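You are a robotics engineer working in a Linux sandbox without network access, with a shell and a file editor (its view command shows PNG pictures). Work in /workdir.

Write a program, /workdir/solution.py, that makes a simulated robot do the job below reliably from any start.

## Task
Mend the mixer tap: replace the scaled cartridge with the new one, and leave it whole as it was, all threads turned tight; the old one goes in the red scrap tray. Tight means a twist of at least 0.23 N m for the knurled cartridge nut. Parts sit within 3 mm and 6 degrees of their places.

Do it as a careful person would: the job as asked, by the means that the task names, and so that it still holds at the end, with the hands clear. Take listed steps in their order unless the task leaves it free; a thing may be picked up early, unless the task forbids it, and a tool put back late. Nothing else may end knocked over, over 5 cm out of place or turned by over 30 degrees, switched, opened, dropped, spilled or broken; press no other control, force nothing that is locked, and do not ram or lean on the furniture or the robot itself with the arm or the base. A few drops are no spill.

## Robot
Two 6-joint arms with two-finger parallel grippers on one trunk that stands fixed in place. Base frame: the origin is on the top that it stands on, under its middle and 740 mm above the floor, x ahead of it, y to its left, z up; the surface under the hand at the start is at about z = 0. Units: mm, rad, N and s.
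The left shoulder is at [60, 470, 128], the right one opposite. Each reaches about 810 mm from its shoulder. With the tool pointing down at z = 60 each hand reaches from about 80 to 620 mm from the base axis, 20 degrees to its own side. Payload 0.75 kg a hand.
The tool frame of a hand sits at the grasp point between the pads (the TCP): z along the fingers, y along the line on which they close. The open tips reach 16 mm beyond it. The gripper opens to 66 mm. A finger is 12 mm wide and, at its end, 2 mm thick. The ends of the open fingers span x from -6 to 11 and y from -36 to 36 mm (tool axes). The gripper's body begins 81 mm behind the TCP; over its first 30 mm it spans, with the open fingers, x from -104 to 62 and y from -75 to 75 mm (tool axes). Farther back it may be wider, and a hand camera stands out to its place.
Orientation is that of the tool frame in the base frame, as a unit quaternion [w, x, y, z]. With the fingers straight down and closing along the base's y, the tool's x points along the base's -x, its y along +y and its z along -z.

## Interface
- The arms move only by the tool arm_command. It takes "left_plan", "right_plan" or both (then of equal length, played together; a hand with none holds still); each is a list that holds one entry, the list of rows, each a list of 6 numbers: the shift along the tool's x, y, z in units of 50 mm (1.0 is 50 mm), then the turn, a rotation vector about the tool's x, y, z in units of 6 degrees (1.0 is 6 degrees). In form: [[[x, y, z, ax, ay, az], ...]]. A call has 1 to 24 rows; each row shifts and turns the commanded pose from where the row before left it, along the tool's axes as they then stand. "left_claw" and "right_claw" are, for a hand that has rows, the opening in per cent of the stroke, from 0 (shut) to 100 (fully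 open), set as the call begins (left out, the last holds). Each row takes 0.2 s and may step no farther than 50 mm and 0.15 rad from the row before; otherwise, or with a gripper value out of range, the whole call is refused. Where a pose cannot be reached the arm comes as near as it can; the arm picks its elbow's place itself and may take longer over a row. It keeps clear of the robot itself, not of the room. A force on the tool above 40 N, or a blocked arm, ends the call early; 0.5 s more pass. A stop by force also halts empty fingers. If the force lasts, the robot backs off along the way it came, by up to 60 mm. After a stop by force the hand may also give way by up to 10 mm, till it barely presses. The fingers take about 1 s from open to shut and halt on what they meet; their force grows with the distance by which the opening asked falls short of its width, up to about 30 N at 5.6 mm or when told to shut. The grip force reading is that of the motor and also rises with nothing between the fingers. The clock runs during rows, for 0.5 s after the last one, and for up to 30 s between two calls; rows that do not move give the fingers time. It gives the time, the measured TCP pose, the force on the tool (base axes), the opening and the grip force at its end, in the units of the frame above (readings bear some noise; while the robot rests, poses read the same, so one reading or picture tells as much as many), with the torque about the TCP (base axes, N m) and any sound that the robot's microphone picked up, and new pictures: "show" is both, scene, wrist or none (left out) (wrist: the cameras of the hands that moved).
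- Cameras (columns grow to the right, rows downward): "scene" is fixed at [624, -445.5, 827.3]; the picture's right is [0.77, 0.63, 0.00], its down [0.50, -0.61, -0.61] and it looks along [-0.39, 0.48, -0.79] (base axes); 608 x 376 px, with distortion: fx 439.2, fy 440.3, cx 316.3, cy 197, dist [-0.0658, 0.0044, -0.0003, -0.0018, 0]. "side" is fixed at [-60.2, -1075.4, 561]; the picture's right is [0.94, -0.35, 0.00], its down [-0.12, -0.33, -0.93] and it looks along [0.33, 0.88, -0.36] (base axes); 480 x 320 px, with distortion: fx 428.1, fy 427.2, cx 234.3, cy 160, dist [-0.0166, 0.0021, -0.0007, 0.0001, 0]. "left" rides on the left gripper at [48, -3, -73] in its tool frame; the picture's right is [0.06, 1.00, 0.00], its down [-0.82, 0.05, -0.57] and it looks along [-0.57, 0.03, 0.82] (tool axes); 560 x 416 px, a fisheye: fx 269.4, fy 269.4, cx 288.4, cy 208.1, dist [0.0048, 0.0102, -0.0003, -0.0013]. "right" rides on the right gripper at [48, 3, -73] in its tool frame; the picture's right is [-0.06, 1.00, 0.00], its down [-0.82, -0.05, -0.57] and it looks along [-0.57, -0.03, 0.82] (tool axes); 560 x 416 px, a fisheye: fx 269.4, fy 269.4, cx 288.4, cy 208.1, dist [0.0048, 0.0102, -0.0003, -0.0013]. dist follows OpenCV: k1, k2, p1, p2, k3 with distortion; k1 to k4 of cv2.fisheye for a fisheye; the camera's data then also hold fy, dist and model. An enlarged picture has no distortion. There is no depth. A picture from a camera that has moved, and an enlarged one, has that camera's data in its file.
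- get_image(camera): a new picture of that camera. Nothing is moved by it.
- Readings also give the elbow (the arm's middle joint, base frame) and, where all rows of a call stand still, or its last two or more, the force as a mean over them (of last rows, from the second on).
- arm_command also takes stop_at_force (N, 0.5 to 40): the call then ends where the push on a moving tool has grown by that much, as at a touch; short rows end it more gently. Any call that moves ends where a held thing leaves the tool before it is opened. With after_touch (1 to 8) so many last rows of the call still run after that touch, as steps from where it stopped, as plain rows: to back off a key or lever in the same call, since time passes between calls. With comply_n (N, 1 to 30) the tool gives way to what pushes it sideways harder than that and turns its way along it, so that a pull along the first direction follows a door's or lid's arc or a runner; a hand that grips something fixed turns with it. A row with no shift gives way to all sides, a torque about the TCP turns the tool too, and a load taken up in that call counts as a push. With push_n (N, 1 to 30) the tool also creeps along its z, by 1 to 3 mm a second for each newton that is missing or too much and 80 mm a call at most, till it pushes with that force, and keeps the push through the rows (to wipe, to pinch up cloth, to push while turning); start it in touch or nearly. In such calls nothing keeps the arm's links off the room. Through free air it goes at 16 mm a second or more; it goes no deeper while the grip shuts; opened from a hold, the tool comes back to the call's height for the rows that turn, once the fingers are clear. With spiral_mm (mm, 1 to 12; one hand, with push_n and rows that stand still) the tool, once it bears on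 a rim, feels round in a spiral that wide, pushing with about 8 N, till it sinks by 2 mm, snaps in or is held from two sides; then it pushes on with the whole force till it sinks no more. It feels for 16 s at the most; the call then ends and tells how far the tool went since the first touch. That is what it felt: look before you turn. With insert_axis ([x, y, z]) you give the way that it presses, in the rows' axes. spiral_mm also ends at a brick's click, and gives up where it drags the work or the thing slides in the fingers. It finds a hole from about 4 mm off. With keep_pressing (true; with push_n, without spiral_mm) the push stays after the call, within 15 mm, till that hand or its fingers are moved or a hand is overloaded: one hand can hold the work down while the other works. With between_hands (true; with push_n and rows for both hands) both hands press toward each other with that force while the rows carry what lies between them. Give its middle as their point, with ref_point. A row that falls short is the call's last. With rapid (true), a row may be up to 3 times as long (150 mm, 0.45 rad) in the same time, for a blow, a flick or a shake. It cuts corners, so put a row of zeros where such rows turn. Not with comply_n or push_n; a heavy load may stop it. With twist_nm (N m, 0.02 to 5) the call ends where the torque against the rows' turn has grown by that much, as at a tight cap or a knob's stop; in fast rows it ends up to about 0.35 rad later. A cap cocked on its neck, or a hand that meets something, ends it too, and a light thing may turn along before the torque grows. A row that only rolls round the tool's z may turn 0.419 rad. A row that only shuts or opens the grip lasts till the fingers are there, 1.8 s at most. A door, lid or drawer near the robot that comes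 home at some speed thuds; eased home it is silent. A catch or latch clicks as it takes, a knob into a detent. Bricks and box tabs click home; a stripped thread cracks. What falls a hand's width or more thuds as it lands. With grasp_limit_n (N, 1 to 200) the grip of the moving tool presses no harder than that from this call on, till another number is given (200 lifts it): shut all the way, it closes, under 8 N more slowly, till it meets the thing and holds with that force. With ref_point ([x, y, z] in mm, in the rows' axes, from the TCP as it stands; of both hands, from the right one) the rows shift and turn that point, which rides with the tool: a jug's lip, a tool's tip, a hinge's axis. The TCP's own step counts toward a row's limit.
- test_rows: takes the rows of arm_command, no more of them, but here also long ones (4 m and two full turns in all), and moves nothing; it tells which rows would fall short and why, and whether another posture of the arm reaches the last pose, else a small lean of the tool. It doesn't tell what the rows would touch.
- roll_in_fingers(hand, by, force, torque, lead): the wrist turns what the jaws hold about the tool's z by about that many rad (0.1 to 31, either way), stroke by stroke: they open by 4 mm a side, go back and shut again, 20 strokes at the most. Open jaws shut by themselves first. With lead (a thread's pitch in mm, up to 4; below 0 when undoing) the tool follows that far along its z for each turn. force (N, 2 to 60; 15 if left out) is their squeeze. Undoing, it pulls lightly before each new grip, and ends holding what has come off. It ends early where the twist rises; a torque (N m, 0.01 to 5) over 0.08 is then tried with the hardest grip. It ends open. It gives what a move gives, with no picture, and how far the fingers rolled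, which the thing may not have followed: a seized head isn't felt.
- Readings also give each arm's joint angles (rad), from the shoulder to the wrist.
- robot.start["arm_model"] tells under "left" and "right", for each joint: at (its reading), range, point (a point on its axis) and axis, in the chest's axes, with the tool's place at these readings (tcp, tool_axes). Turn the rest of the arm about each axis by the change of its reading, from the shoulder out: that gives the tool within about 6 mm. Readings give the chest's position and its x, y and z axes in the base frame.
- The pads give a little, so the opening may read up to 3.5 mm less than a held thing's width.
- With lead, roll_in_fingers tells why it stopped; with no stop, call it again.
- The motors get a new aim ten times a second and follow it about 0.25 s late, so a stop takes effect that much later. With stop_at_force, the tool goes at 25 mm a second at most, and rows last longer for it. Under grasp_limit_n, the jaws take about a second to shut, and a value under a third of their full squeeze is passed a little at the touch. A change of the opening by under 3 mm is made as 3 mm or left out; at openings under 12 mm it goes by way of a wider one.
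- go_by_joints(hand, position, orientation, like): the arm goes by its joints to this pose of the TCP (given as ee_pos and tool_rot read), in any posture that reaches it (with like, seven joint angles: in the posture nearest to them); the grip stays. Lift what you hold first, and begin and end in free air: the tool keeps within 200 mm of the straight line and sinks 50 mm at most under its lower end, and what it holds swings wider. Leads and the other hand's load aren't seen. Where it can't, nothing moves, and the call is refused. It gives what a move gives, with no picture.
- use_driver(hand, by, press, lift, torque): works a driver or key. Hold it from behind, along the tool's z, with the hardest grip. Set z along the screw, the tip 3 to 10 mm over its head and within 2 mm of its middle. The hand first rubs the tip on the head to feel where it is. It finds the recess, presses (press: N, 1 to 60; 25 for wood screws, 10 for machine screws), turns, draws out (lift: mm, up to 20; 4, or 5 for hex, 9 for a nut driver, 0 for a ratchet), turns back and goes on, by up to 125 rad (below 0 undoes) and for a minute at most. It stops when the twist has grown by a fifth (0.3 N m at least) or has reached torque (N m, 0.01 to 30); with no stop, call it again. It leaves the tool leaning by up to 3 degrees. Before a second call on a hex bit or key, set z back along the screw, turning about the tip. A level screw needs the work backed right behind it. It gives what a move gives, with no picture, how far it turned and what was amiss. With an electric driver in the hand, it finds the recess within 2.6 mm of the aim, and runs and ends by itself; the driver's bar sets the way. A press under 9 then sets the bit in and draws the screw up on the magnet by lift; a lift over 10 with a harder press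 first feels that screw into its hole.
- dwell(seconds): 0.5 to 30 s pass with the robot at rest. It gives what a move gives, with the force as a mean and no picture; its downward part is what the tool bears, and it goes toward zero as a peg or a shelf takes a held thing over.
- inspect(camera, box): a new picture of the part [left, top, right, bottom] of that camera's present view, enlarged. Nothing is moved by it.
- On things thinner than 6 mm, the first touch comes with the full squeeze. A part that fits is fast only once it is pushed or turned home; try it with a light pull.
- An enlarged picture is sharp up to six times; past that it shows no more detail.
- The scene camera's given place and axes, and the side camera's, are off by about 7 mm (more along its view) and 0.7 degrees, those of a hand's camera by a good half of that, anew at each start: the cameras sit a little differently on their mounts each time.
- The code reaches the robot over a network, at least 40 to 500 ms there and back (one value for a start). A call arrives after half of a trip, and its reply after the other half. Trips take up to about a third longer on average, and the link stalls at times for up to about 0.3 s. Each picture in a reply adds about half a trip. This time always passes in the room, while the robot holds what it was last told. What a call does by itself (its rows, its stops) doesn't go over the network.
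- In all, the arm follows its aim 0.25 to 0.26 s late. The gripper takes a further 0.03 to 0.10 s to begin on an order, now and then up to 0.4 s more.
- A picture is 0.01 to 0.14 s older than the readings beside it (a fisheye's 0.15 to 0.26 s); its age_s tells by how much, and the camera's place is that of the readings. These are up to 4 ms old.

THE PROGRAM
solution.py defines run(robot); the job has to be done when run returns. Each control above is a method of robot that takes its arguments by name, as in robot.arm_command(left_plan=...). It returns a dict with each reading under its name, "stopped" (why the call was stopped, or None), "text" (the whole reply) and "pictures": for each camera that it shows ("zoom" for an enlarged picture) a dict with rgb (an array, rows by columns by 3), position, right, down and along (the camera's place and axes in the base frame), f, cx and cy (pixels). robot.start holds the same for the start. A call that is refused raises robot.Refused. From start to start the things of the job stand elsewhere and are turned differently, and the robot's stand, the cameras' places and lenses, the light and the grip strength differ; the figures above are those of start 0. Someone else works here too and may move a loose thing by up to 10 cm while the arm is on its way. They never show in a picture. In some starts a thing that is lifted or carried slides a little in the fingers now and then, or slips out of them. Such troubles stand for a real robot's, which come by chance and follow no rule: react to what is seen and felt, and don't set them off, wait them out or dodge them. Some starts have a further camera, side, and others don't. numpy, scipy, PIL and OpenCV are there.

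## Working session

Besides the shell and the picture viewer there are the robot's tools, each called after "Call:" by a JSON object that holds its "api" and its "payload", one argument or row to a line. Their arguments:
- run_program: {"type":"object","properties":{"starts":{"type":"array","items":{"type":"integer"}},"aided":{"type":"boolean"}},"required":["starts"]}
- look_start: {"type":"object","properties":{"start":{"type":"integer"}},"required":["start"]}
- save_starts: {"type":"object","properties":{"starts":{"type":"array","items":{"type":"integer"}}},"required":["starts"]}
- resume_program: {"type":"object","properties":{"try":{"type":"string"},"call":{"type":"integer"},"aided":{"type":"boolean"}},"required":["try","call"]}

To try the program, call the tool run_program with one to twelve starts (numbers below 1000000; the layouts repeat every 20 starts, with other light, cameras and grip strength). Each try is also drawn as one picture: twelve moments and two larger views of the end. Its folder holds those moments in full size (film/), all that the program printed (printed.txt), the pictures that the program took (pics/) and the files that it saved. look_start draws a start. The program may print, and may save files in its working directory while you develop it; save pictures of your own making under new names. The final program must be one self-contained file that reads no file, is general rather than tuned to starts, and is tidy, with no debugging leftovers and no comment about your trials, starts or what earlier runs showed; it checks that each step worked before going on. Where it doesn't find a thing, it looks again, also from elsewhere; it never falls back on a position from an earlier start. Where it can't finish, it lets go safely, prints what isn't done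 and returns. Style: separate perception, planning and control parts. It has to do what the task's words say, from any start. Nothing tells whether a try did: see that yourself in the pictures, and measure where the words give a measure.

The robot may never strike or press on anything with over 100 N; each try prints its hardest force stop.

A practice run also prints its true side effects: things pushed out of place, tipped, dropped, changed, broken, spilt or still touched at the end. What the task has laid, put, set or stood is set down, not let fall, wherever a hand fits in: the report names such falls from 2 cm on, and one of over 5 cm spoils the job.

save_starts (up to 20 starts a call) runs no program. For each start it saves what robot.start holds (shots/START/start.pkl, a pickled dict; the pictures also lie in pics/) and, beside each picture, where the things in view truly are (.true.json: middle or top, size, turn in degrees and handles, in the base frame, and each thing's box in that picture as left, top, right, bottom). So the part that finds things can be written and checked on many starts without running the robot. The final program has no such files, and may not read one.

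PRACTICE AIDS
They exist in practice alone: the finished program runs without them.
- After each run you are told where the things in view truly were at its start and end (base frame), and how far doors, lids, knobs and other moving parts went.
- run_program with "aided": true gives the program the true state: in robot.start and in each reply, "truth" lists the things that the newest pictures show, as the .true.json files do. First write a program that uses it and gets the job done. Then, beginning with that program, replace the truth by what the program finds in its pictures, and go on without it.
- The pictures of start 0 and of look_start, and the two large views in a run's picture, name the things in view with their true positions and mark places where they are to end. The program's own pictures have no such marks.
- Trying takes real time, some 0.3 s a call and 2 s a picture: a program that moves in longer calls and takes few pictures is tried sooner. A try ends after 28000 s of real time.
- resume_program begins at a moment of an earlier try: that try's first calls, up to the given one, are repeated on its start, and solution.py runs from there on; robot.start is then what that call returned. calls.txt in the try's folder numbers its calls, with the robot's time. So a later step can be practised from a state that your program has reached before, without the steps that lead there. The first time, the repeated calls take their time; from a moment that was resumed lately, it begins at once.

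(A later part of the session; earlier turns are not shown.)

Call:
{"api": "run_program", "payload": {
  "starts": [0],
  "aided": true
}}

```text
start 0: the program ran to its end; ended at 3 s after 10 calls; force stops 0; side effects: none; picture: runs/002_start0/film.png
truly, at the start (base frame, mm): new cartridge middle [387.0, 181.0, 38.0], turned 24.0 degrees; cartridge cover middle [370.0, -20.0, 124.0], turned -90.0 degrees; mixer lever middle [341.0, -20.0, 156.0], turned -90.0 degrees; mixer scrap top [305.0, -225.0, 13.0], turned -90.0 degrees; red scrap tray middle [305.0, -225.0, 20.0], turned -90.0 degrees; basin mixer tap middle [342.0, -20.0, 63.0], turned -90.0 degrees; grey work board middle [360.0, -20.0, 11.0], turned -90.0 degrees; tap leaflet middle [639.0, -6.0, 133.0], turned -90.0 degrees
truly, at the end (base frame, mm): new cartridge middle [387.0, 181.0, 38.0], turned 24.0 degrees; cartridge cover middle [370.0, -20.0, 124.0], turned -90.0 degrees; mixer lever middle [341.0, -20.0, 156.0], turned -90.0 degrees; mixer scrap top [305.0, -225.0, 13.0], turned -90.0 degrees; red scrap tray middle [305.0, -225.0, 20.0], turned -90.0 degrees; basin mixer tap middle [342.0, -20.0, 63.0], turned -90.0 degrees; grey work board middle [360.0, -20.0, 11.0], turned -90.0 degrees; tap leaflet middle [639.0, -6.0, 133.0], turned -90.0 degrees
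{'name': 'tap leaflet', 'centre': [639.0, -6.0, 133.0], 'size': [420.0, 193.0, 265.0], 'yaw': -90.0, 'tilt': 0, 'foot_top_z': [0.0, 265.0]}
1.43 times; it has an f, cx and cy of its own
{'position': array([218.8, 109.6, 366.3]), 'right': array([-0.0551,  0.9984,  0.0136]), 'down': array([0.8205, 0.0375, 0.5704]), 'along': array([ 0.569 ,  0.0426, -0.8213]), 'f': 385.6, 'cx': 427.7, 'cy': 35.1, 'age_s': 0.221} (560, 560, 3)
{'position': array([ 265.1, -161.5,  366.1]), 'right': array([ 0.0563,  0.9983, -0.0123]), 'down': array([ 0.8216, -0.0393,  0.5687]), 'along': array([ 0.5673, -0.0422, -0.8224]), 'f': 274.7, 'cx': -29.2, 'cy': 588.9, 'age_s': 0.174} (560, 560, 3)
{'position': array([ 624. , -445.5,  827.3]), 'right': array([0.7744, 0.6327, 0.    ]), 'down': array([ 0.4995, -0.6113, -0.6139]), 'along': array([-0.3884,  0.4754, -0.7894]), 'f': 1376.5, 'cx': 213.0, 'cy': 53.2, 'age_s': 0.037} (378, 608, 3)
{'position': array([218.9, 109.6, 366.3]), 'right': array([-0.0553,  0.9984,  0.0139]), 'down': array([0.8201, 0.0375, 0.571 ]), 'along': array([ 0.5695,  0.043 , -0.8209]), 'f': 2089.0, 'cx': -14.6, 'cy': 665.4, 'age_s': 0.215} (560, 560, 3)
clock: 2.8
left_ee_pos: [264.5, 111.4, 289.2]
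left_tool_rot: [0.301, 0.006, 0.954, 0.01]
left_contact_force: [3.2, -12.7, 5.2]
left_wrist_torque: [0.25, 0.18, 0.12]
left_opening: 66.0
left_finger_force: 0.0
left_joint angles: [1.326, 0.049, 0.0, 1.428, -0.595, 1.525, 1.299]
left_elbow: [78.1, 398.0, 425.1]
right_ee_pos: [313.5, -313.6, 294.2]
right_tool_rot: [-0.008, -0.002, 1.0, -0.005]
right_contact_force: [8.7, 5.9, 6.5]
right_wrist_torque: [-0.06, 0.23, -0.03]
right_opening: 66.0
right_finger_force: 0.1
right_joint angles: [0.553, -0.171, 0.0, 1.539, 0.0, 1.792, 0.55]
right_elbow: [67.0, -466.0, 434.0]
left joints allow a turn about the tool's z of: [4.363, -1.745]
right joints allow a turn about the tool's z of: [2.443, -3.491]
chest position: [0.0, 0.0, 127.9]
chest axes: [[1.0, 0.0, 0.0], [0.0, 1.0, 0.0], [0.0, 0.0, 1.0]]
dict_keys(['stopped', 'text', 'clock', 'left_ee_pos', 'left_tool_rot', 'left_contact_force', 'left_wrist_torque', 'left_opening', 'left_finger_force', 'left_joint angles', 'left_elbow', 'right_ee_pos', 'right_tool_rot', 'right_contact_force', 'right_wrist_torque', 'right_opening', 'right_finger_force', 'right_joint angles', 'right_elbow', "left joints allow a turn about the tool's z of", "right joints allow a turn about the tool's z of", 'chest position', 'chest axes', 'truth', 'pictures'])
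```

```bash
cd /workdir; ls -R runs/002_start0 | head -80; cat runs/002_start0/printed.txt | head -20 | cut -c1-400; cat runs/002_start0/calls.txt; cd runs/002_start0;  python3 -c "
import cv2,numpy as np,glob
def L(n):
    f=glob.glob('**/'+n+'_zoom.png',recursive=True)[0]
    i=cv2.imread(f); o=np.zeros((560,608,3),np.uint8); o[:i.shape[0],:i.shape[1]]=i[:560,:608]; return o
cv2.imwrite('/workdir/v/a.png',np.vstack([np.hstack([L(n) for n in r]) for r in [['leafL2','leafR','leafS'],['tapR','tapS','tapSide']]]))
cv2.imwrite('/workdir/v/b.png',np.hstack([L('cart'),L('peg')]))
"
```

```text
runs/002_start0:
calls.txt
cart_zoom.png
film
film.png
leafL2_zoom.png
leafL_zoom.png
leafR_zoom.png
leafS_zoom.png
peg_zoom.png
pics
printed.txt
solution.py
tapR_zoom.png
tapS_zoom.png
tapSide_zoom.png

runs/002_start0/film:
00_0s.png
01_0s.png
02_0s.png
03_3s.png
04_3s.png
05_3s.png
06_3s.png
07_3s.png
08_3s.png
09_3s.png
10_3s.png
11_3s.png

runs/002_start0/pics:
000_left.json
000_left.png
000_right.json
000_right.png
000_scene.json
000_scene.png
000_side.json
000_side.png
001_zoom.json
001_zoom.png
002_zoom.json
002_zoom.png
003_zoom.json
003_zoom.png
004_zoom.json
004_zoom.png
005_zoom.json
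005_zoom.png
006_zoom.json
006_zoom.png
007_zoom.json
007_zoom.png
008_zoom.json
008_zoom.png
009_left.json
009_left.png
009_right.json
009_right.png
009_scene.json
009_scene.png
010_zoom.json
010_zoom.png
['Refused', 'start']
{'name': 'new cartridge', 'centre': [387.0, 181.0, 38.0], 'size': [25.0, 25.0, 58.0], 'yaw': 24.0, 'tilt': 0, 'foot_top_z': [9.0, 67.0]}
{'name': 'cartridge cover', 'centre': [370.0, -20.0, 124.0], 'size': [48.0, 48.0, 34.0], 'yaw': -90.0, 'tilt': 0, 'foot_top_z': [107.0, 141.0]}
{'name': 'mixer lever', 'centre': [341.0, -20.0, 156.0], 'size': [40.0, 98.0, 22.0], 'yaw': -90.0, 'tilt': 0, 'foot_top_z': [145.0, 167.0]}
{'name': 'mixer scrap', 'top': [305.0, -225.0, 13.0], 'size': [104.0, 79.0], 'yaw': -90.0}
{'name': 'red scrap tray', 'centre': [305.0, -225.0, 20.0], 'size': [110.0, 85.0, 22.0], 'yaw': -90.0, 'tilt': 0, 'foot_top_z': [9.0, 31.0]}
{'name': 'basin mixer tap', 'centre': [342.0, -20.0, 63.0], 'size': [150.0, 167.0, 108.0], 'yaw': -90.0, 'tilt': 0, 'foot_top_z': [9.0, 117.0]}
{'name': 'grey work board', 'centre': [360.0, -20.0, 11.0], 'size': [660.0, 280.0, 22.0], 'yaw': -90.0, 'tilt': 0, 'foot_top_z': [0.0, 22.0]}
{'name': 'tap leaflet', 'centre': [639.0, -6.0, 133.0], 'size': [420.0, 193.0, 265.0], 'yaw': -90.0, 'tilt': 0, 'foot_top_z': [0.0, 265.0]}
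1.43 times; it has an f, cx and cy of its own
{'position': array([218.8, 109.6, 366.3]), 'right': array([-0.0551,  0.9984,  0.0136]), 'down': array([0.8205, 0.0375, 0.5704]), 'along': array([ 0.569 ,  0.0426, -0.8213]), 'f': 385.6, 'cx': 427.7, 'cy': 35.1, 'age_s': 0.221} (560, 560, 3)
{'position': array([ 265.1, -161.5,  366.1]), 'right': array([ 0.0563,  0.9983, -0.0123]), 'down': array([ 0.8216, -0.0393,  0.5687]), 'along': array([ 0.5673, -0.0422, -0.8224]), 'f': 274.7, 'cx': -29.2, 'cy': 588.9, 'age_s': 0.174} (560, 560, 3)
{'position': array([ 624. , -445.5,  827.3]), 'right': array([0.7744, 0.6327, 0.    ]), 'down': array([ 0.4995, -0.6113, -0.6139]), 'along': array([-0.3884,  0.4754, -0.7894]), 'f': 1376.5, 'cx': 213.0, 'cy': 53.2, 'age_s': 0.037} (378, 608, 3)
{'position': array([218.9, 109.6, 366.3]), 'right': array([-0.0553,  0.9984,  0.0139]), 'down': array([0.8201, 0.0375, 0.571 ]), 'along': array([ 0.5695,  0.043 , -0.8209]), 'f': 2089.0, 'cx': -14.6, 'cy': 665.4, 'age_s': 0.215} (560, 560, 3)
clock: 2.8
left_ee_pos: [264.5, 111.4, 289.2]
left_tool_rot: [0.301, 0.006, 0.954, 0.01]
left_contact_force: [3.2, -12.7, 5.2]
left_wrist_torque: [0.25, 0.18, 0.12]
left_opening: 66.0
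1 0.1 s inspect
2 0.2 s inspect
3 0.3 s inspect
4 0.5 s inspect
5 0.6 s inspect
6 0.7 s inspect
7 0.8 s inspect
8 1.0 s inspect
9 2.8 s arm_command
10 3.0 s inspect
```

View /workdir/v/a.png

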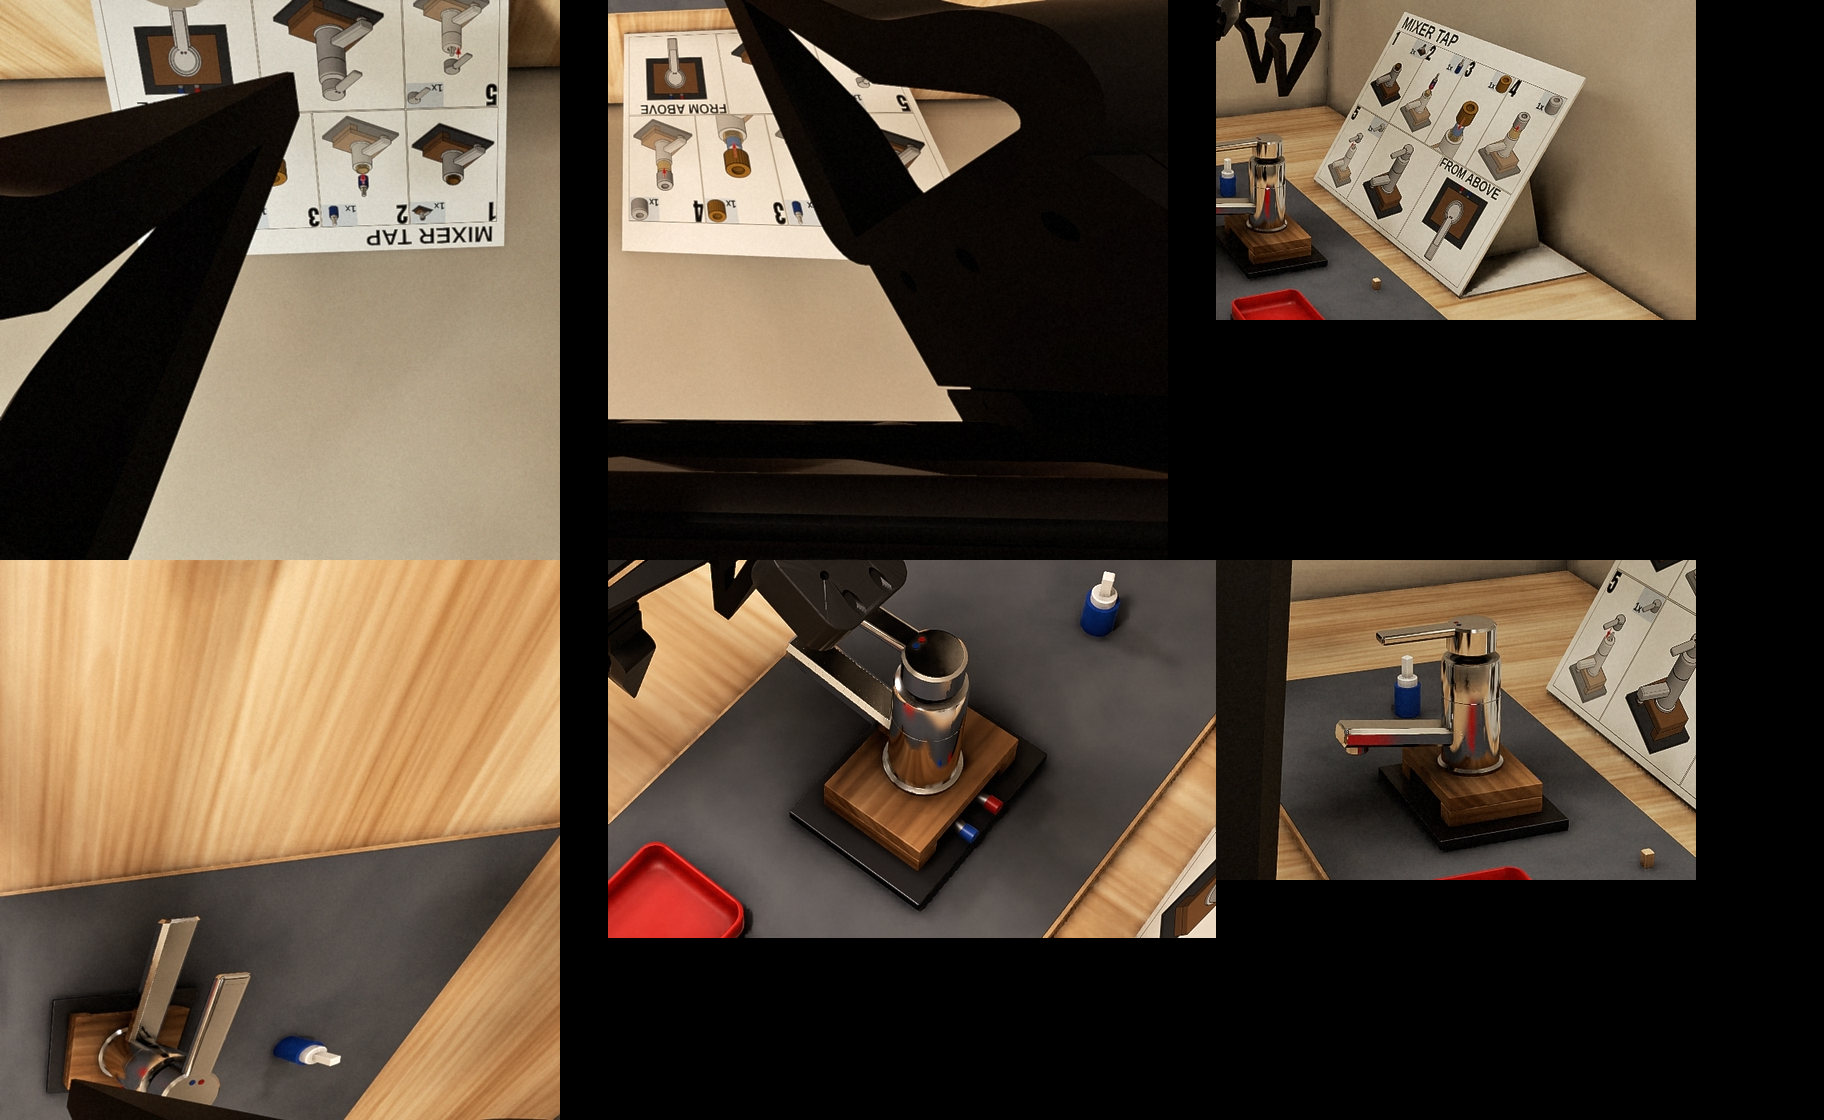

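View /workdir/v/b.png

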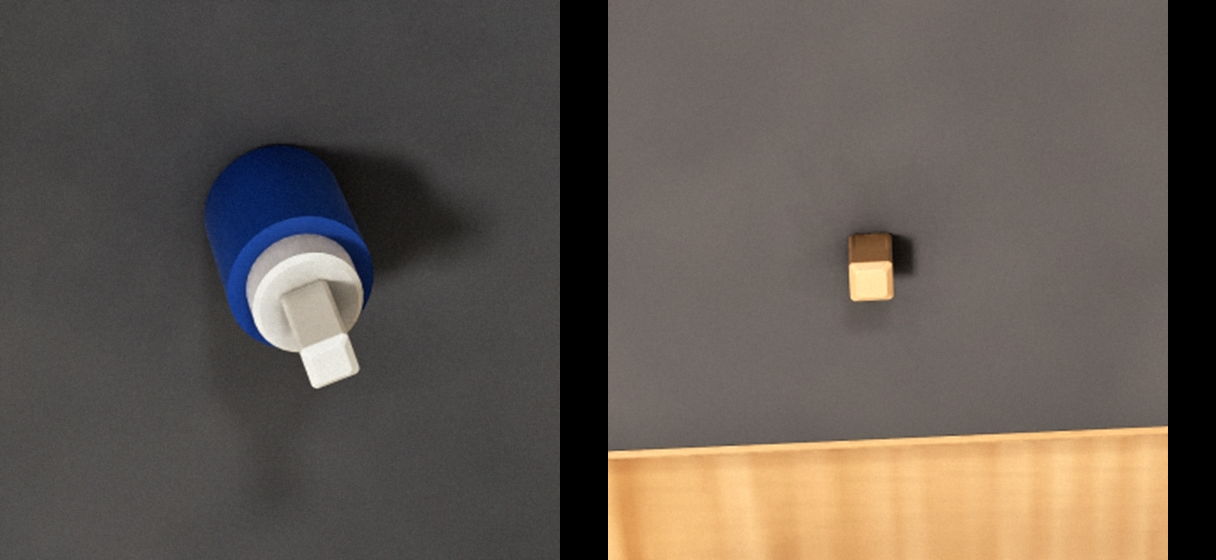

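```bash
cd /workdir; cat > solution.py <<'EOF'
import numpy as np, cv2, pickle
from scipy.spatial.transform import Rotation as Rot
def save(r,name):
    for c,p in r['pictures'].items():
        cv2.imwrite(f'{name}_{c}.png',p['rgb'][:,:,::-1])
def pr(r,h):
    print(r['clock'],r[h+'_ee_pos'],r[h+'_tool_rot'],r[h+'_contact_force'],r[h+'_wrist_torque'],r[h+'_joint angles'],r['stopped'])
def run(robot):
    r=robot.arm_command(left_plan=[[[0,0.5,0,0,0,0]]*6],right_plan=[[[0,-0.5,0,0,0,0]]*6]); pr(r,'right')
    r=robot.get_image(camera='scene'); save(r,'s')
    for i in range(3):
        r=robot.arm_command(right_plan=[[[0,0,0,0,0,0]]]); pr(r,'right')
    for i in range(8):
        r=robot.arm_command(right_plan=[[[0,0,0.02,0,0,0]]]); pr(r,'right')
    for i in range(8):
        r=robot.arm_command(right_plan=[[[0,0,-0.02,0,0,0]]]); pr(r,'right')
    for i in range(8):
        r=robot.arm_command(right_plan=[[[0,0.02,0,0,0,0]]]); pr(r,'right')
    for i in range(8):
        r=robot.arm_command(right_plan=[[[0.02,0,0,0,0,0]]]); pr(r,'right')
    for i in range(3):
        r=robot.arm_command(right_plan=[[[0,0,0.6,0,0,0]]*2]); pr(r,'right')
        r=robot.arm_command(right_plan=[[[0,0,-0.6,0,0,0]]*2]); pr(r,'right')
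    for i,(x,y) in enumerate([(262,78),(262,108),(302,78),(302,108),(342,78),(342,108)]):
        r=robot.inspect(camera='scene',box=[x-30,y-20,x+30,y+20]); save(r,f'l{i}')
EOF
python3 - <<'EOF'
import cv2
i=cv2.imread('/workdir/shots/16/pics/000_scene.png');j=cv2.imread('/workdir/shots/9/pics/000_scene.png')
import numpy as np
cv2.imwrite('/workdir/v/a.png',np.hstack([i,j]))
EOF
```

```text
(no output)
```

View /workdir/v/a.png

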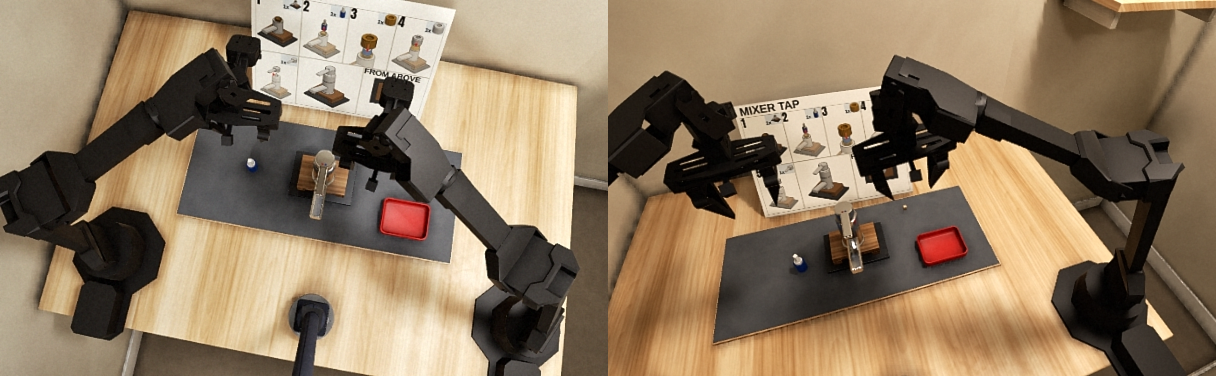

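```bash
cd /workdir; python3 - <<'EOF'
s=open('solution.py').read()
s=s.replace("[(262,78),(262,108),(302,78),(302,108),(342,78),(342,108)]","[(278,30),(322,35),(370,42),(415,45),(280,80),(325,85)]").replace("[x-30,y-20,x+30,y+20]","[x-45,y-29,x+45,y+29]")
open('solution.py','w').write(s)
EOF
```

```text
(no output)
```

Call:
{"api": "run_program", "payload": {
  "starts": [16],
  "aided": true
}}

```text
start 16: the program ran to its end; ended at 45 s after 49 calls; force stops 0; side effects: none; picture: runs/003_start16/film.png
truly, at the start (base frame, mm): new cartridge middle [317.0, 202.0, 38.0], turned -78.0 degrees; cartridge cover middle [320.0, 30.0, 124.0], turned -90.0 degrees; mixer lever middle [291.0, 30.0, 156.0], turned -90.0 degrees; mixer scrap top [255.0, -175.0, 13.0], turned -90.0 degrees; basin mixer tap middle [292.0, 30.0, 63.0], turned -90.0 degrees; red scrap tray middle [255.0, -175.0, 20.0], turned -90.0 degrees; grey work board middle [310.0, 30.0, 11.0], turned -90.0 degrees; tap leaflet middle [591.0, 32.0, 133.0], turned -90.0 degrees
truly, at the end (base frame, mm): new cartridge middle [317.0, 202.0, 38.0], turned -78.0 degrees; cartridge cover middle [320.0, 30.0, 124.0], turned -90.0 degrees; mixer lever middle [291.0, 30.0, 156.0], turned -90.0 degrees; mixer scrap top [255.0, -175.0, 13.0], turned -90.0 degrees; red scrap tray middle [255.0, -175.0, 20.0], turned -90.0 degrees; basin mixer tap middle [292.0, 30.0, 63.0], turned -90.0 degrees; grey work board middle [310.0, 30.0, 11.0], turned -90.0 degrees; tap leaflet middle [591.0, 32.0, 133.0], turned -90.0 degrees
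4.6] [-0.004, -0.003, 1.0, -0.003] [-5.8, -6.3, -6.9] [0.07, -0.14, 0.01] [0.86, -0.033, 0.0, 1.388, 0.003, 1.798, 0.855] None
27.5 [282.1, -209.9, 295.5] [-0.004, -0.002, 1.0, -0.002] [-5.4, -8.2, -7.3] [0.17, -0.23, 0.0] [0.862, -0.03, 0.0, 1.379, 0.003, 1.799, 0.857] None
28.5 [281.9, -209.4, 295.3] [-0.004, -0.002, 1.0, -0.003] [-6.3, -7.5, -7.0] [0.2, -0.24, 0.0] [0.864, -0.028, 0.0, 1.379, 0.003, 1.799, 0.859] None
29.5 [281.4, -208.9, 295.3] [-0.004, -0.002, 1.0, -0.003] [-1.5, -1.8, -2.2] [0.08, -0.11, 0.01] [0.866, -0.028, 0.0, 1.379, 0.003, 1.799, 0.86] None
30.4 [281.0, -208.4, 295.3] [-0.004, -0.002, 1.0, -0.003] [-0.9, -2.8, -2.0] [0.11, -0.11, 0.0] [0.867, -0.028, 0.0, 1.379, 0.003, 1.799, 0.864] None
31.4 [280.0, -207.8, 295.3] [-0.004, -0.003, 1.0, -0.003] [1.1, 1.3, -0.4] [0.04, -0.08, 0.01] [0.871, -0.028, 0.0, 1.379, 0.003, 1.799, 0.866] None
32.3 [279.8, -207.7, 295.2] [-0.004, -0.003, 1.0, -0.003] [3.9, 3.8, 3.2] [0.03, -0.06, -0.02] [0.871, -0.028, 0.0, 1.379, 0.003, 1.799, 0.867] None
33.3 [278.9, -206.9, 294.6] [-0.004, -0.003, 1.0, -0.003] [3.9, 6.2, 4.8] [-0.05, 0.0, 0.01] [0.874, -0.028, 0.0, 1.381, 0.003, 1.799, 0.869] None
34.2 [278.0, -206.8, 294.8] [-0.004, -0.003, 1.0, -0.003] [4.2, 3.9, 3.9] [0.09, -0.11, 0.0] [0.878, -0.028, 0.0, 1.381, 0.003, 1.799, 0.873] None
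35.2 [277.0, -206.8, 293.4] [-0.006, -0.002, 1.0, -0.005] [6.7, 8.1, 4.9] [-0.01, -0.07, 0.03] [0.88, -0.028, 0.0, 1.386, 0.003, 1.799, 0.874] None
36.1 [275.4, -206.0, 292.7] [-0.007, -0.003, 1.0, -0.006] [7.2, 8.2, 4.7] [-0.08, -0.01, 0.0] [0.885, -0.028, 0.0, 1.388, 0.003, 1.799, 0.88] None
37.3 [274.6, -206.7, 233.2] [-0.009, -0.002, 1.0, -0.008] [6.6, 9.9, 4.1] [-0.22, 0.16, -0.03] [0.885, -0.051, 0.0, 1.614, 0.003, 1.602, 0.88] None
38.4 [273.3, -208.5, 295.0] [-0.004, -0.003, 1.0, -0.002] [-5.7, -6.9, -6.7] [0.21, -0.19, 0.0] [0.885, -0.045, 0.0, 1.4, 0.003, 1.794, 0.88] None
39.6 [274.3, -207.5, 233.2] [-0.009, -0.002, 1.0, -0.008] [6.5, 9.4, 4.6] [-0.26, 0.15, -0.03] [0.885, -0.052, 0.0, 1.618, 0.003, 1.6, 0.88] None
40.7 [272.7, -209.5, 295.6] [-0.003, -0.002, 1.0, -0.002] [-4.9, -6.2, -6.2] [0.22, -0.19, -0.04] [0.885, -0.049, 0.0, 1.403, 0.003, 1.796, 0.88] None
41.9 [274.1, -207.7, 234.0] [-0.009, -0.002, 1.0, -0.008] [7.2, 8.6, 4.3] [-0.25, 0.13, 0.0] [0.885, -0.054, 0.0, 1.614, 0.003, 1.604, 0.88] None
43.1 [272.6, -209.9, 294.9] [-0.004, -0.003, 1.0, -0.002] [-5.2, -6.3, -5.9] [0.2, -0.18, -0.02] [0.883, -0.051, 0.0, 1.407, 0.003, 1.792, 0.88] None
```

```bash
cd /workdir/runs/003_start16; cat printed.txt; python3 -c "
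import cv2,numpy as np,glob
def L(n):
    i=cv2.imread(n+'_zoom.png'); return i
cv2.imwrite('/workdir/v/a.png',np.vstack([np.hstack([L(n) for n in r]) for r in [['l0','l1','l2'],['l3','l4','l5']]]))
"
```

```text
1.9 [283.1, -213.5, 291.7] [-0.006, -0.002, 1.0, -0.006] [7.2, 8.4, 5.5] [-0.21, 0.23, -0.01] [0.855, -0.031, 0.0, 1.396, 0.002, 1.796, 0.85] None
3.2 [283.3, -214.3, 291.6] [-0.007, -0.002, 1.0, -0.006] [5.1, 5.6, 2.2] [-0.09, -0.08, -0.06] [0.852, -0.033, 0.0, 1.398, 0.002, 1.796, 0.848] None
4.1 [283.2, -214.4, 291.7] [-0.007, -0.002, 1.0, -0.006] [4.8, 4.8, 2.1] [-0.04, -0.11, -0.03] [0.852, -0.033, 0.0, 1.398, 0.002, 1.796, 0.848] None
5.1 [283.2, -214.4, 291.8] [-0.007, -0.002, 1.0, -0.006] [3.4, 4.8, 1.4] [-0.04, -0.04, -0.07] [0.852, -0.033, 0.0, 1.398, 0.002, 1.796, 0.848] None
6.0 [283.2, -214.5, 291.8] [-0.007, -0.002, 1.0, -0.006] [3.1, 4.0, 0.9] [-0.07, -0.09, -0.07] [0.852, -0.035, 0.0, 1.398, 0.002, 1.796, 0.848] None
7.0 [283.1, -214.6, 291.8] [-0.007, -0.002, 1.0, -0.006] [6.4, 8.1, 6.7] [-0.23, 0.05, 0.01] [0.852, -0.035, 0.0, 1.4, 0.002, 1.796, 0.848] None
7.9 [283.2, -214.4, 291.4] [-0.006, -0.002, 1.0, -0.006] [7.1, 7.1, 6.1] [-0.32, 0.15, -0.03] [0.852, -0.035, 0.0, 1.401, 0.003, 1.792, 0.848] None
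8.9 [283.4, -214.0, 289.8] [-0.006, -0.002, 1.0, -0.005] [5.7, 7.9, 6.3] [-0.3, 0.16, 0.01] [0.852, -0.035, 0.0, 1.407, 0.003, 1.787, 0.846] None
10.0 [282.8, -214.4, 287.1] [-0.008, -0.002, 1.0, -0.007] [5.6, 6.6, 4.6] [-0.26, 0.1, -0.05] [0.852, -0.037, 0.0, 1.417, 0.003, 1.782, 0.846] None
11.1 [283.1, -214.1, 287.1] [-0.007, -0.002, 1.0, -0.006] [6.5, 7.6, 6.0] [-0.29, 0.16, -0.03] [0.852, -0.037, 0.0, 1.417, 0.003, 1.78, 0.846] None
12.1 [282.9, -214.3, 286.8] [-0.007, -0.002, 1.0, -0.006] [7.5, 8.8, 6.3] [-0.31, 0.18, -0.02] [0.852, -0.037, 0.0, 1.419, 0.003, 1.78, 0.846] None
13.0 [283.2, -214.4, 284.9] [-0.008, -0.002, 1.0, -0.007] [7.6, 8.4, 6.3] [-0.31, 0.16, -0.04] [0.852, -0.037, 0.0, 1.426, 0.003, 1.775, 0.846] None
14.1 [283.1, -214.5, 284.8] [-0.008, -0.002, 1.0, -0.007] [7.4, 8.1, 5.7] [-0.3, 0.18, -0.01] [0.852, -0.037, 0.0, 1.426, 0.003, 1.775, 0.846] None
15.1 [283.0, -214.5, 284.9] [-0.008, -0.002, 1.0, -0.007] [2.7, 3.9, -1.3] [0.02, -0.1, -0.01] [0.852, -0.037, 0.0, 1.426, 0.003, 1.775, 0.846] None
16.0 [282.9, -214.7, 285.1] [-0.008, -0.002, 1.0, -0.007] [1.1, 1.7, -4.4] [0.21, -0.3, -0.01] [0.852, -0.038, 0.0, 1.426, 0.003, 1.775, 0.846] None
16.9 [282.5, -214.8, 286.0] [-0.008, -0.002, 1.0, -0.007] [-1.1, -0.4, -5.7] [0.22, -0.26, 0.0] [0.852, -0.038, 0.0, 1.422, 0.003, 1.78, 0.846] None
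17.9 [282.4, -215.3, 287.1] [-0.008, -0.002, 1.0, -0.007] [-1.4, -0.3, -6.0] [0.24, -0.26, -0.01] [0.852, -0.038, 0.0, 1.419, 0.003, 1.784, 0.846] None
18.8 [282.3, -215.3, 288.1] [-0.008, -0.002, 1.0, -0.007] [-1.2, -0.3, -5.2] [0.19, -0.26, 0.01] [0.852, -0.038, 0.0, 1.415, 0.003, 1.787, 0.846] None
19.8 [282.3, -215.3, 289.4] [-0.008, -0.002, 1.0, -0.007] [-1.7, 0.1, -5.5] [0.25, -0.28, -0.02] [0.852, -0.038, 0.0, 1.41, 0.003, 1.791, 0.846] None
20.8 [282.0, -215.7, 291.6] [-0.007, -0.002, 1.0, -0.006] [-1.9, -2.2, -7.0] [0.19, -0.22, 0.0] [0.852, -0.038, 0.0, 1.403, 0.003, 1.796, 0.846] None
21.7 [282.3, -215.2, 293.5] [-0.006, -0.002, 1.0, -0.004] [-2.0, -3.5, -5.4] [0.18, -0.26, 0.0] [0.852, -0.038, 0.0, 1.398, 0.003, 1.798, 0.846] None
22.7 [282.2, -214.6, 294.3] [-0.005, -0.003, 1.0, -0.003] [-4.0, -5.2, -7.3] [0.16, -0.24, 0.01] [0.853, -0.038, 0.0, 1.395, 0.003, 1.798, 0.848] None
23.6 [282.2, -214.5, 294.4] [-0.004, -0.003, 1.0, -0.003] [-4.2, -4.8, -6.0] [0.18, -0.21, -0.01] [0.853, -0.038, 0.0, 1.395, 0.003, 1.798, 0.848] None
24.6 [282.0, -214.1, 295.0] [-0.004, -0.003, 1.0, -0.003] [-5.3, -6.1, -6.7] [0.14, -0.23, 0.01] [0.853, -0.038, 0.0, 1.393, 0.003, 1.798, 0.85] None
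25.6 [281.4, -213.2, 294.7] [-0.004, -0.003, 1.0, -0.003] [-5.6, -6.5, -7.0] [0.06, -0.11, 0.0] [0.859, -0.038, 0.0, 1.391, 0.003, 1.798, 0.853] None
26.6 [281.6, -211.7, 294.6] [-0.004, -0.003, 1.0, -0.003] [-5.8, -6.3, -6.9] [0.07, -0.14, 0.01] [0.86, -0.033, 0.0, 1.388, 0.003, 1.798, 0.855] None
27.5 [282.1, -209.9, 295.5] [-0.004, -0.002, 1.0, -0.002] [-5.4, -8.2, -7.3] [0.17, -0.23, 0.0] [0.862, -0.03, 0.0, 1.379, 0.003, 1.799, 0.857] None
28.5 [281.9, -209.4, 295.3] [-0.004, -0.002, 1.0, -0.003] [-6.3, -7.5, -7.0] [0.2, -0.24, 0.0] [0.864, -0.028, 0.0, 1.379, 0.003, 1.799, 0.859] None
29.5 [281.4, -208.9, 295.3] [-0.004, -0.002, 1.0, -0.003] [-1.5, -1.8, -2.2] [0.08, -0.11, 0.01] [0.866, -0.028, 0.0, 1.379, 0.003, 1.799, 0.86] None
30.4 [281.0, -208.4, 295.3] [-0.004, -0.002, 1.0, -0.003] [-0.9, -2.8, -2.0] [0.11, -0.11, 0.0] [0.867, -0.028, 0.0, 1.379, 0.003, 1.799, 0.864] None
31.4 [280.0, -207.8, 295.3] [-0.004, -0.003, 1.0, -0.003] [1.1, 1.3, -0.4] [0.04, -0.08, 0.01] [0.871, -0.028, 0.0, 1.379, 0.003, 1.799, 0.866] None
32.3 [279.8, -207.7, 295.2] [-0.004, -0.003, 1.0, -0.003] [3.9, 3.8, 3.2] [0.03, -0.06, -0.02] [0.871, -0.028, 0.0, 1.379, 0.003, 1.799, 0.867] None
33.3 [278.9, -206.9, 294.6] [-0.004, -0.003, 1.0, -0.003] [3.9, 6.2, 4.8] [-0.05, 0.0, 0.01] [0.874, -0.028, 0.0, 1.381, 0.003, 1.799, 0.869] None
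34.2 [278.0, -206.8, 294.8] [-0.004, -0.003, 1.0, -0.003] [4.2, 3.9, 3.9] [0.09, -0.11, 0.0] [0.878, -0.028, 0.0, 1.381, 0.003, 1.799, 0.873] None
35.2 [277.0, -206.8, 293.4] [-0.006, -0.002, 1.0, -0.005] [6.7, 8.1, 4.9] [-0.01, -0.07, 0.03] [0.88, -0.028, 0.0, 1.386, 0.003, 1.799, 0.874] None
36.1 [275.4, -206.0, 292.7] [-0.007, -0.003, 1.0, -0.006] [7.2, 8.2, 4.7] [-0.08, -0.01, 0.0] [0.885, -0.028, 0.0, 1.388, 0.003, 1.799, 0.88] None
37.3 [274.6, -206.7, 233.2] [-0.009, -0.002, 1.0, -0.008] [6.6, 9.9, 4.1] [-0.22, 0.16, -0.03] [0.885, -0.051, 0.0, 1.614, 0.003, 1.602, 0.88] None
38.4 [273.3, -208.5, 295.0] [-0.004, -0.003, 1.0, -0.002] [-5.7, -6.9, -6.7] [0.21, -0.19, 0.0] [0.885, -0.045, 0.0, 1.4, 0.003, 1.794, 0.88] None
39.6 [274.3, -207.5, 233.2] [-0.009, -0.002, 1.0, -0.008] [6.5, 9.4, 4.6] [-0.26, 0.15, -0.03] [0.885, -0.052, 0.0, 1.618, 0.003, 1.6, 0.88] None
40.7 [272.7, -209.5, 295.6] [-0.003, -0.002, 1.0, -0.002] [-4.9, -6.2, -6.2] [0.22, -0.19, -0.04] [0.885, -0.049, 0.0, 1.403, 0.003, 1.796, 0.88] None
41.9 [274.1, -207.7, 234.0] [-0.009, -0.002, 1.0, -0.008] [7.2, 8.6, 4.3] [-0.25, 0.13, 0.0] [0.885, -0.054, 0.0, 1.614, 0.003, 1.604, 0.88] None
43.1 [272.6, -209.9, 294.9] [-0.004, -0.003, 1.0, -0.002] [-5.2, -6.3, -5.9] [0.2, -0.18, -0.02] [0.883, -0.051, 0.0, 1.407, 0.003, 1.792, 0.88] None
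```

View /workdir/v/a.png

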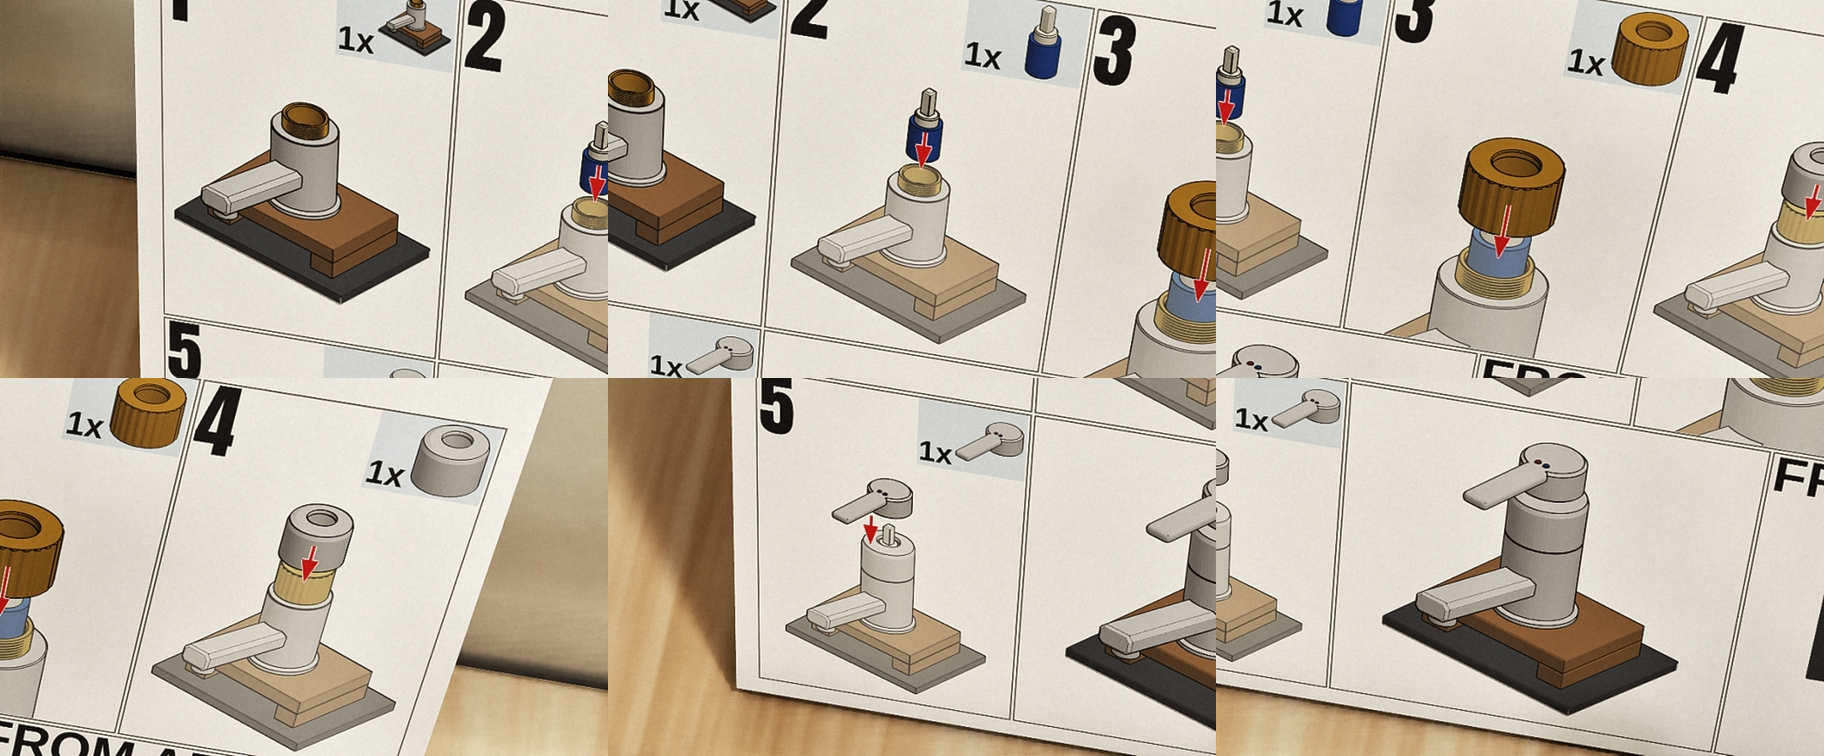

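```bash
cd /workdir; python3 -c "
import cv2,numpy as np
ims=[cv2.resize(cv2.imread(f'shots/{s}/pics/000_{\"right\" if s%2 else \"left\"}.png'),(392,291),interpolation=cv2.INTER_AREA) for s in range(20)]
cv2.imwrite('v/a.png',np.vstack([np.hstack(ims[r*5:r*5+5]) for r in range(4)]))
import pickle
for s in range(20):
    d=pickle.load(open(f'shots/{s}/start.pkl','rb')); print(s,d['left_ee_pos'],d['right_ee_pos'],d['arm_model']['right']['point'][1],d['chest position'],list(d['pictures']))
"
```

```text
0 [265.5, 113.8, 293.0] [311.8, -165.0, 293.3] [60.0, -470.0, 0.0] [0.0, 0.0, 127.9] ['scene', 'right', 'left', 'side']
1 [262.2, 119.8, 293.1] [278.9, -76.3, 292.7] [60.0, -470.0, 0.0] [-0.0, -0.0, 128.1] ['scene', 'right', 'left', 'side']
2 [280.5, 66.3, 292.6] [304.9, -178.2, 293.4] [60.0, -470.0, 0.0] [-0.3, -0.1, 128.2] ['scene', 'right', 'left', 'side']
3 [312.0, 165.1, 293.2] [270.3, -100.1, 293.0] [60.0, -470.0, 0.0] [-0.1, 0.0, 128.0] ['scene', 'right', 'left', 'side']
4 [282.4, 59.5, 293.5] [289.4, -203.2, 293.8] [60.0, -470.0, 0.0] [0.1, 0.1, 127.8] ['scene', 'right', 'left', 'side']
5 [257.5, 130.8, 319.1] [278.7, -76.5, 292.5] [60.0, -470.0, 0.0] [0.0, 0.0, 128.2] ['scene', 'right', 'left', 'side']
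6 [316.1, 157.8, 292.8] [277.0, -80.9, 292.3] [60.0, -470.0, 0.0] [-0.2, 0.1, 127.8] ['scene', 'right', 'left', 'side']
7 [271.2, 99.8, 293.2] [272.3, -95.8, 292.8] [60.0, -470.0, 0.0] [-0.1, -0.2, 128.1] ['scene', 'right', 'left', 'side']
8 [303.8, 181.3, 293.2] [274.1, -89.7, 292.9] [60.0, -470.0, 0.0] [0.0, 0.1, 127.9] ['scene', 'right', 'left', 'side']
9 [311.5, 167.3, 293.6] [269.5, -101.9, 292.6] [60.0, -470.0, 0.0] [0.1, -0.1, 127.9] ['scene', 'right', 'left', 'side']
10 [273.1, 92.4, 292.7] [305.7, -177.0, 294.0] [60.0, -470.0, 0.0] [0.1, -0.1, 128.1] ['scene', 'right', 'left', 'side']
11 [275.4, 86.6, 292.3] [297.8, -190.0, 293.4] [60.0, -470.0, 0.0] [-0.1, 0.0, 127.9] ['scene', 'right', 'left', 'side']
12 [259.4, 127.6, 293.1] [270.9, -99.0, 292.7] [60.0, -470.0, 0.0] [0.1, 0.0, 127.9] ['scene', 'right', 'left', 'side']
13 [313.0, 163.7, 293.6] [267.3, -109.2, 292.9] [60.0, -470.0, 0.0] [-0.0, -0.0, 128.1] ['scene', 'right', 'left', 'side']
14 [277.8, 78.5, 292.6] [302.2, -182.4, 293.5] [60.0, -470.0, 0.0] [0.1, 0.1, 128.0] ['scene', 'right', 'left', 'side']
15 [261.9, 121.4, 292.8] [266.7, -109.4, 292.6] [60.0, -470.0, 0.0] [0.1, -0.0, 128.0] ['scene', 'right', 'left', 'side']
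16 [305.9, 178.0, 293.6] [281.6, -64.4, 292.7] [60.0, -470.0, 0.0] [-0.3, 0.1, 127.8] ['scene', 'right', 'left', 'side']
17 [278.3, 218.9, 293.9] [285.3, -46.5, 294.7] [60.0, -470.0, 0.0] [-0.1, -0.1, 128.1] ['scene', 'right', 'left', 'side']
18 [276.8, 81.7, 292.4] [299.5, -187.5, 293.9] [60.0, -470.0, 0.0] [-0.1, -0.1, 128.1] ['scene', 'right', 'left', 'side']
19 [271.2, 99.3, 293.2] [310.2, -169.0, 292.8] [60.0, -470.0, 0.0] [-0.0, 0.2, 128.0] ['scene', 'right', 'left', 'side']
```

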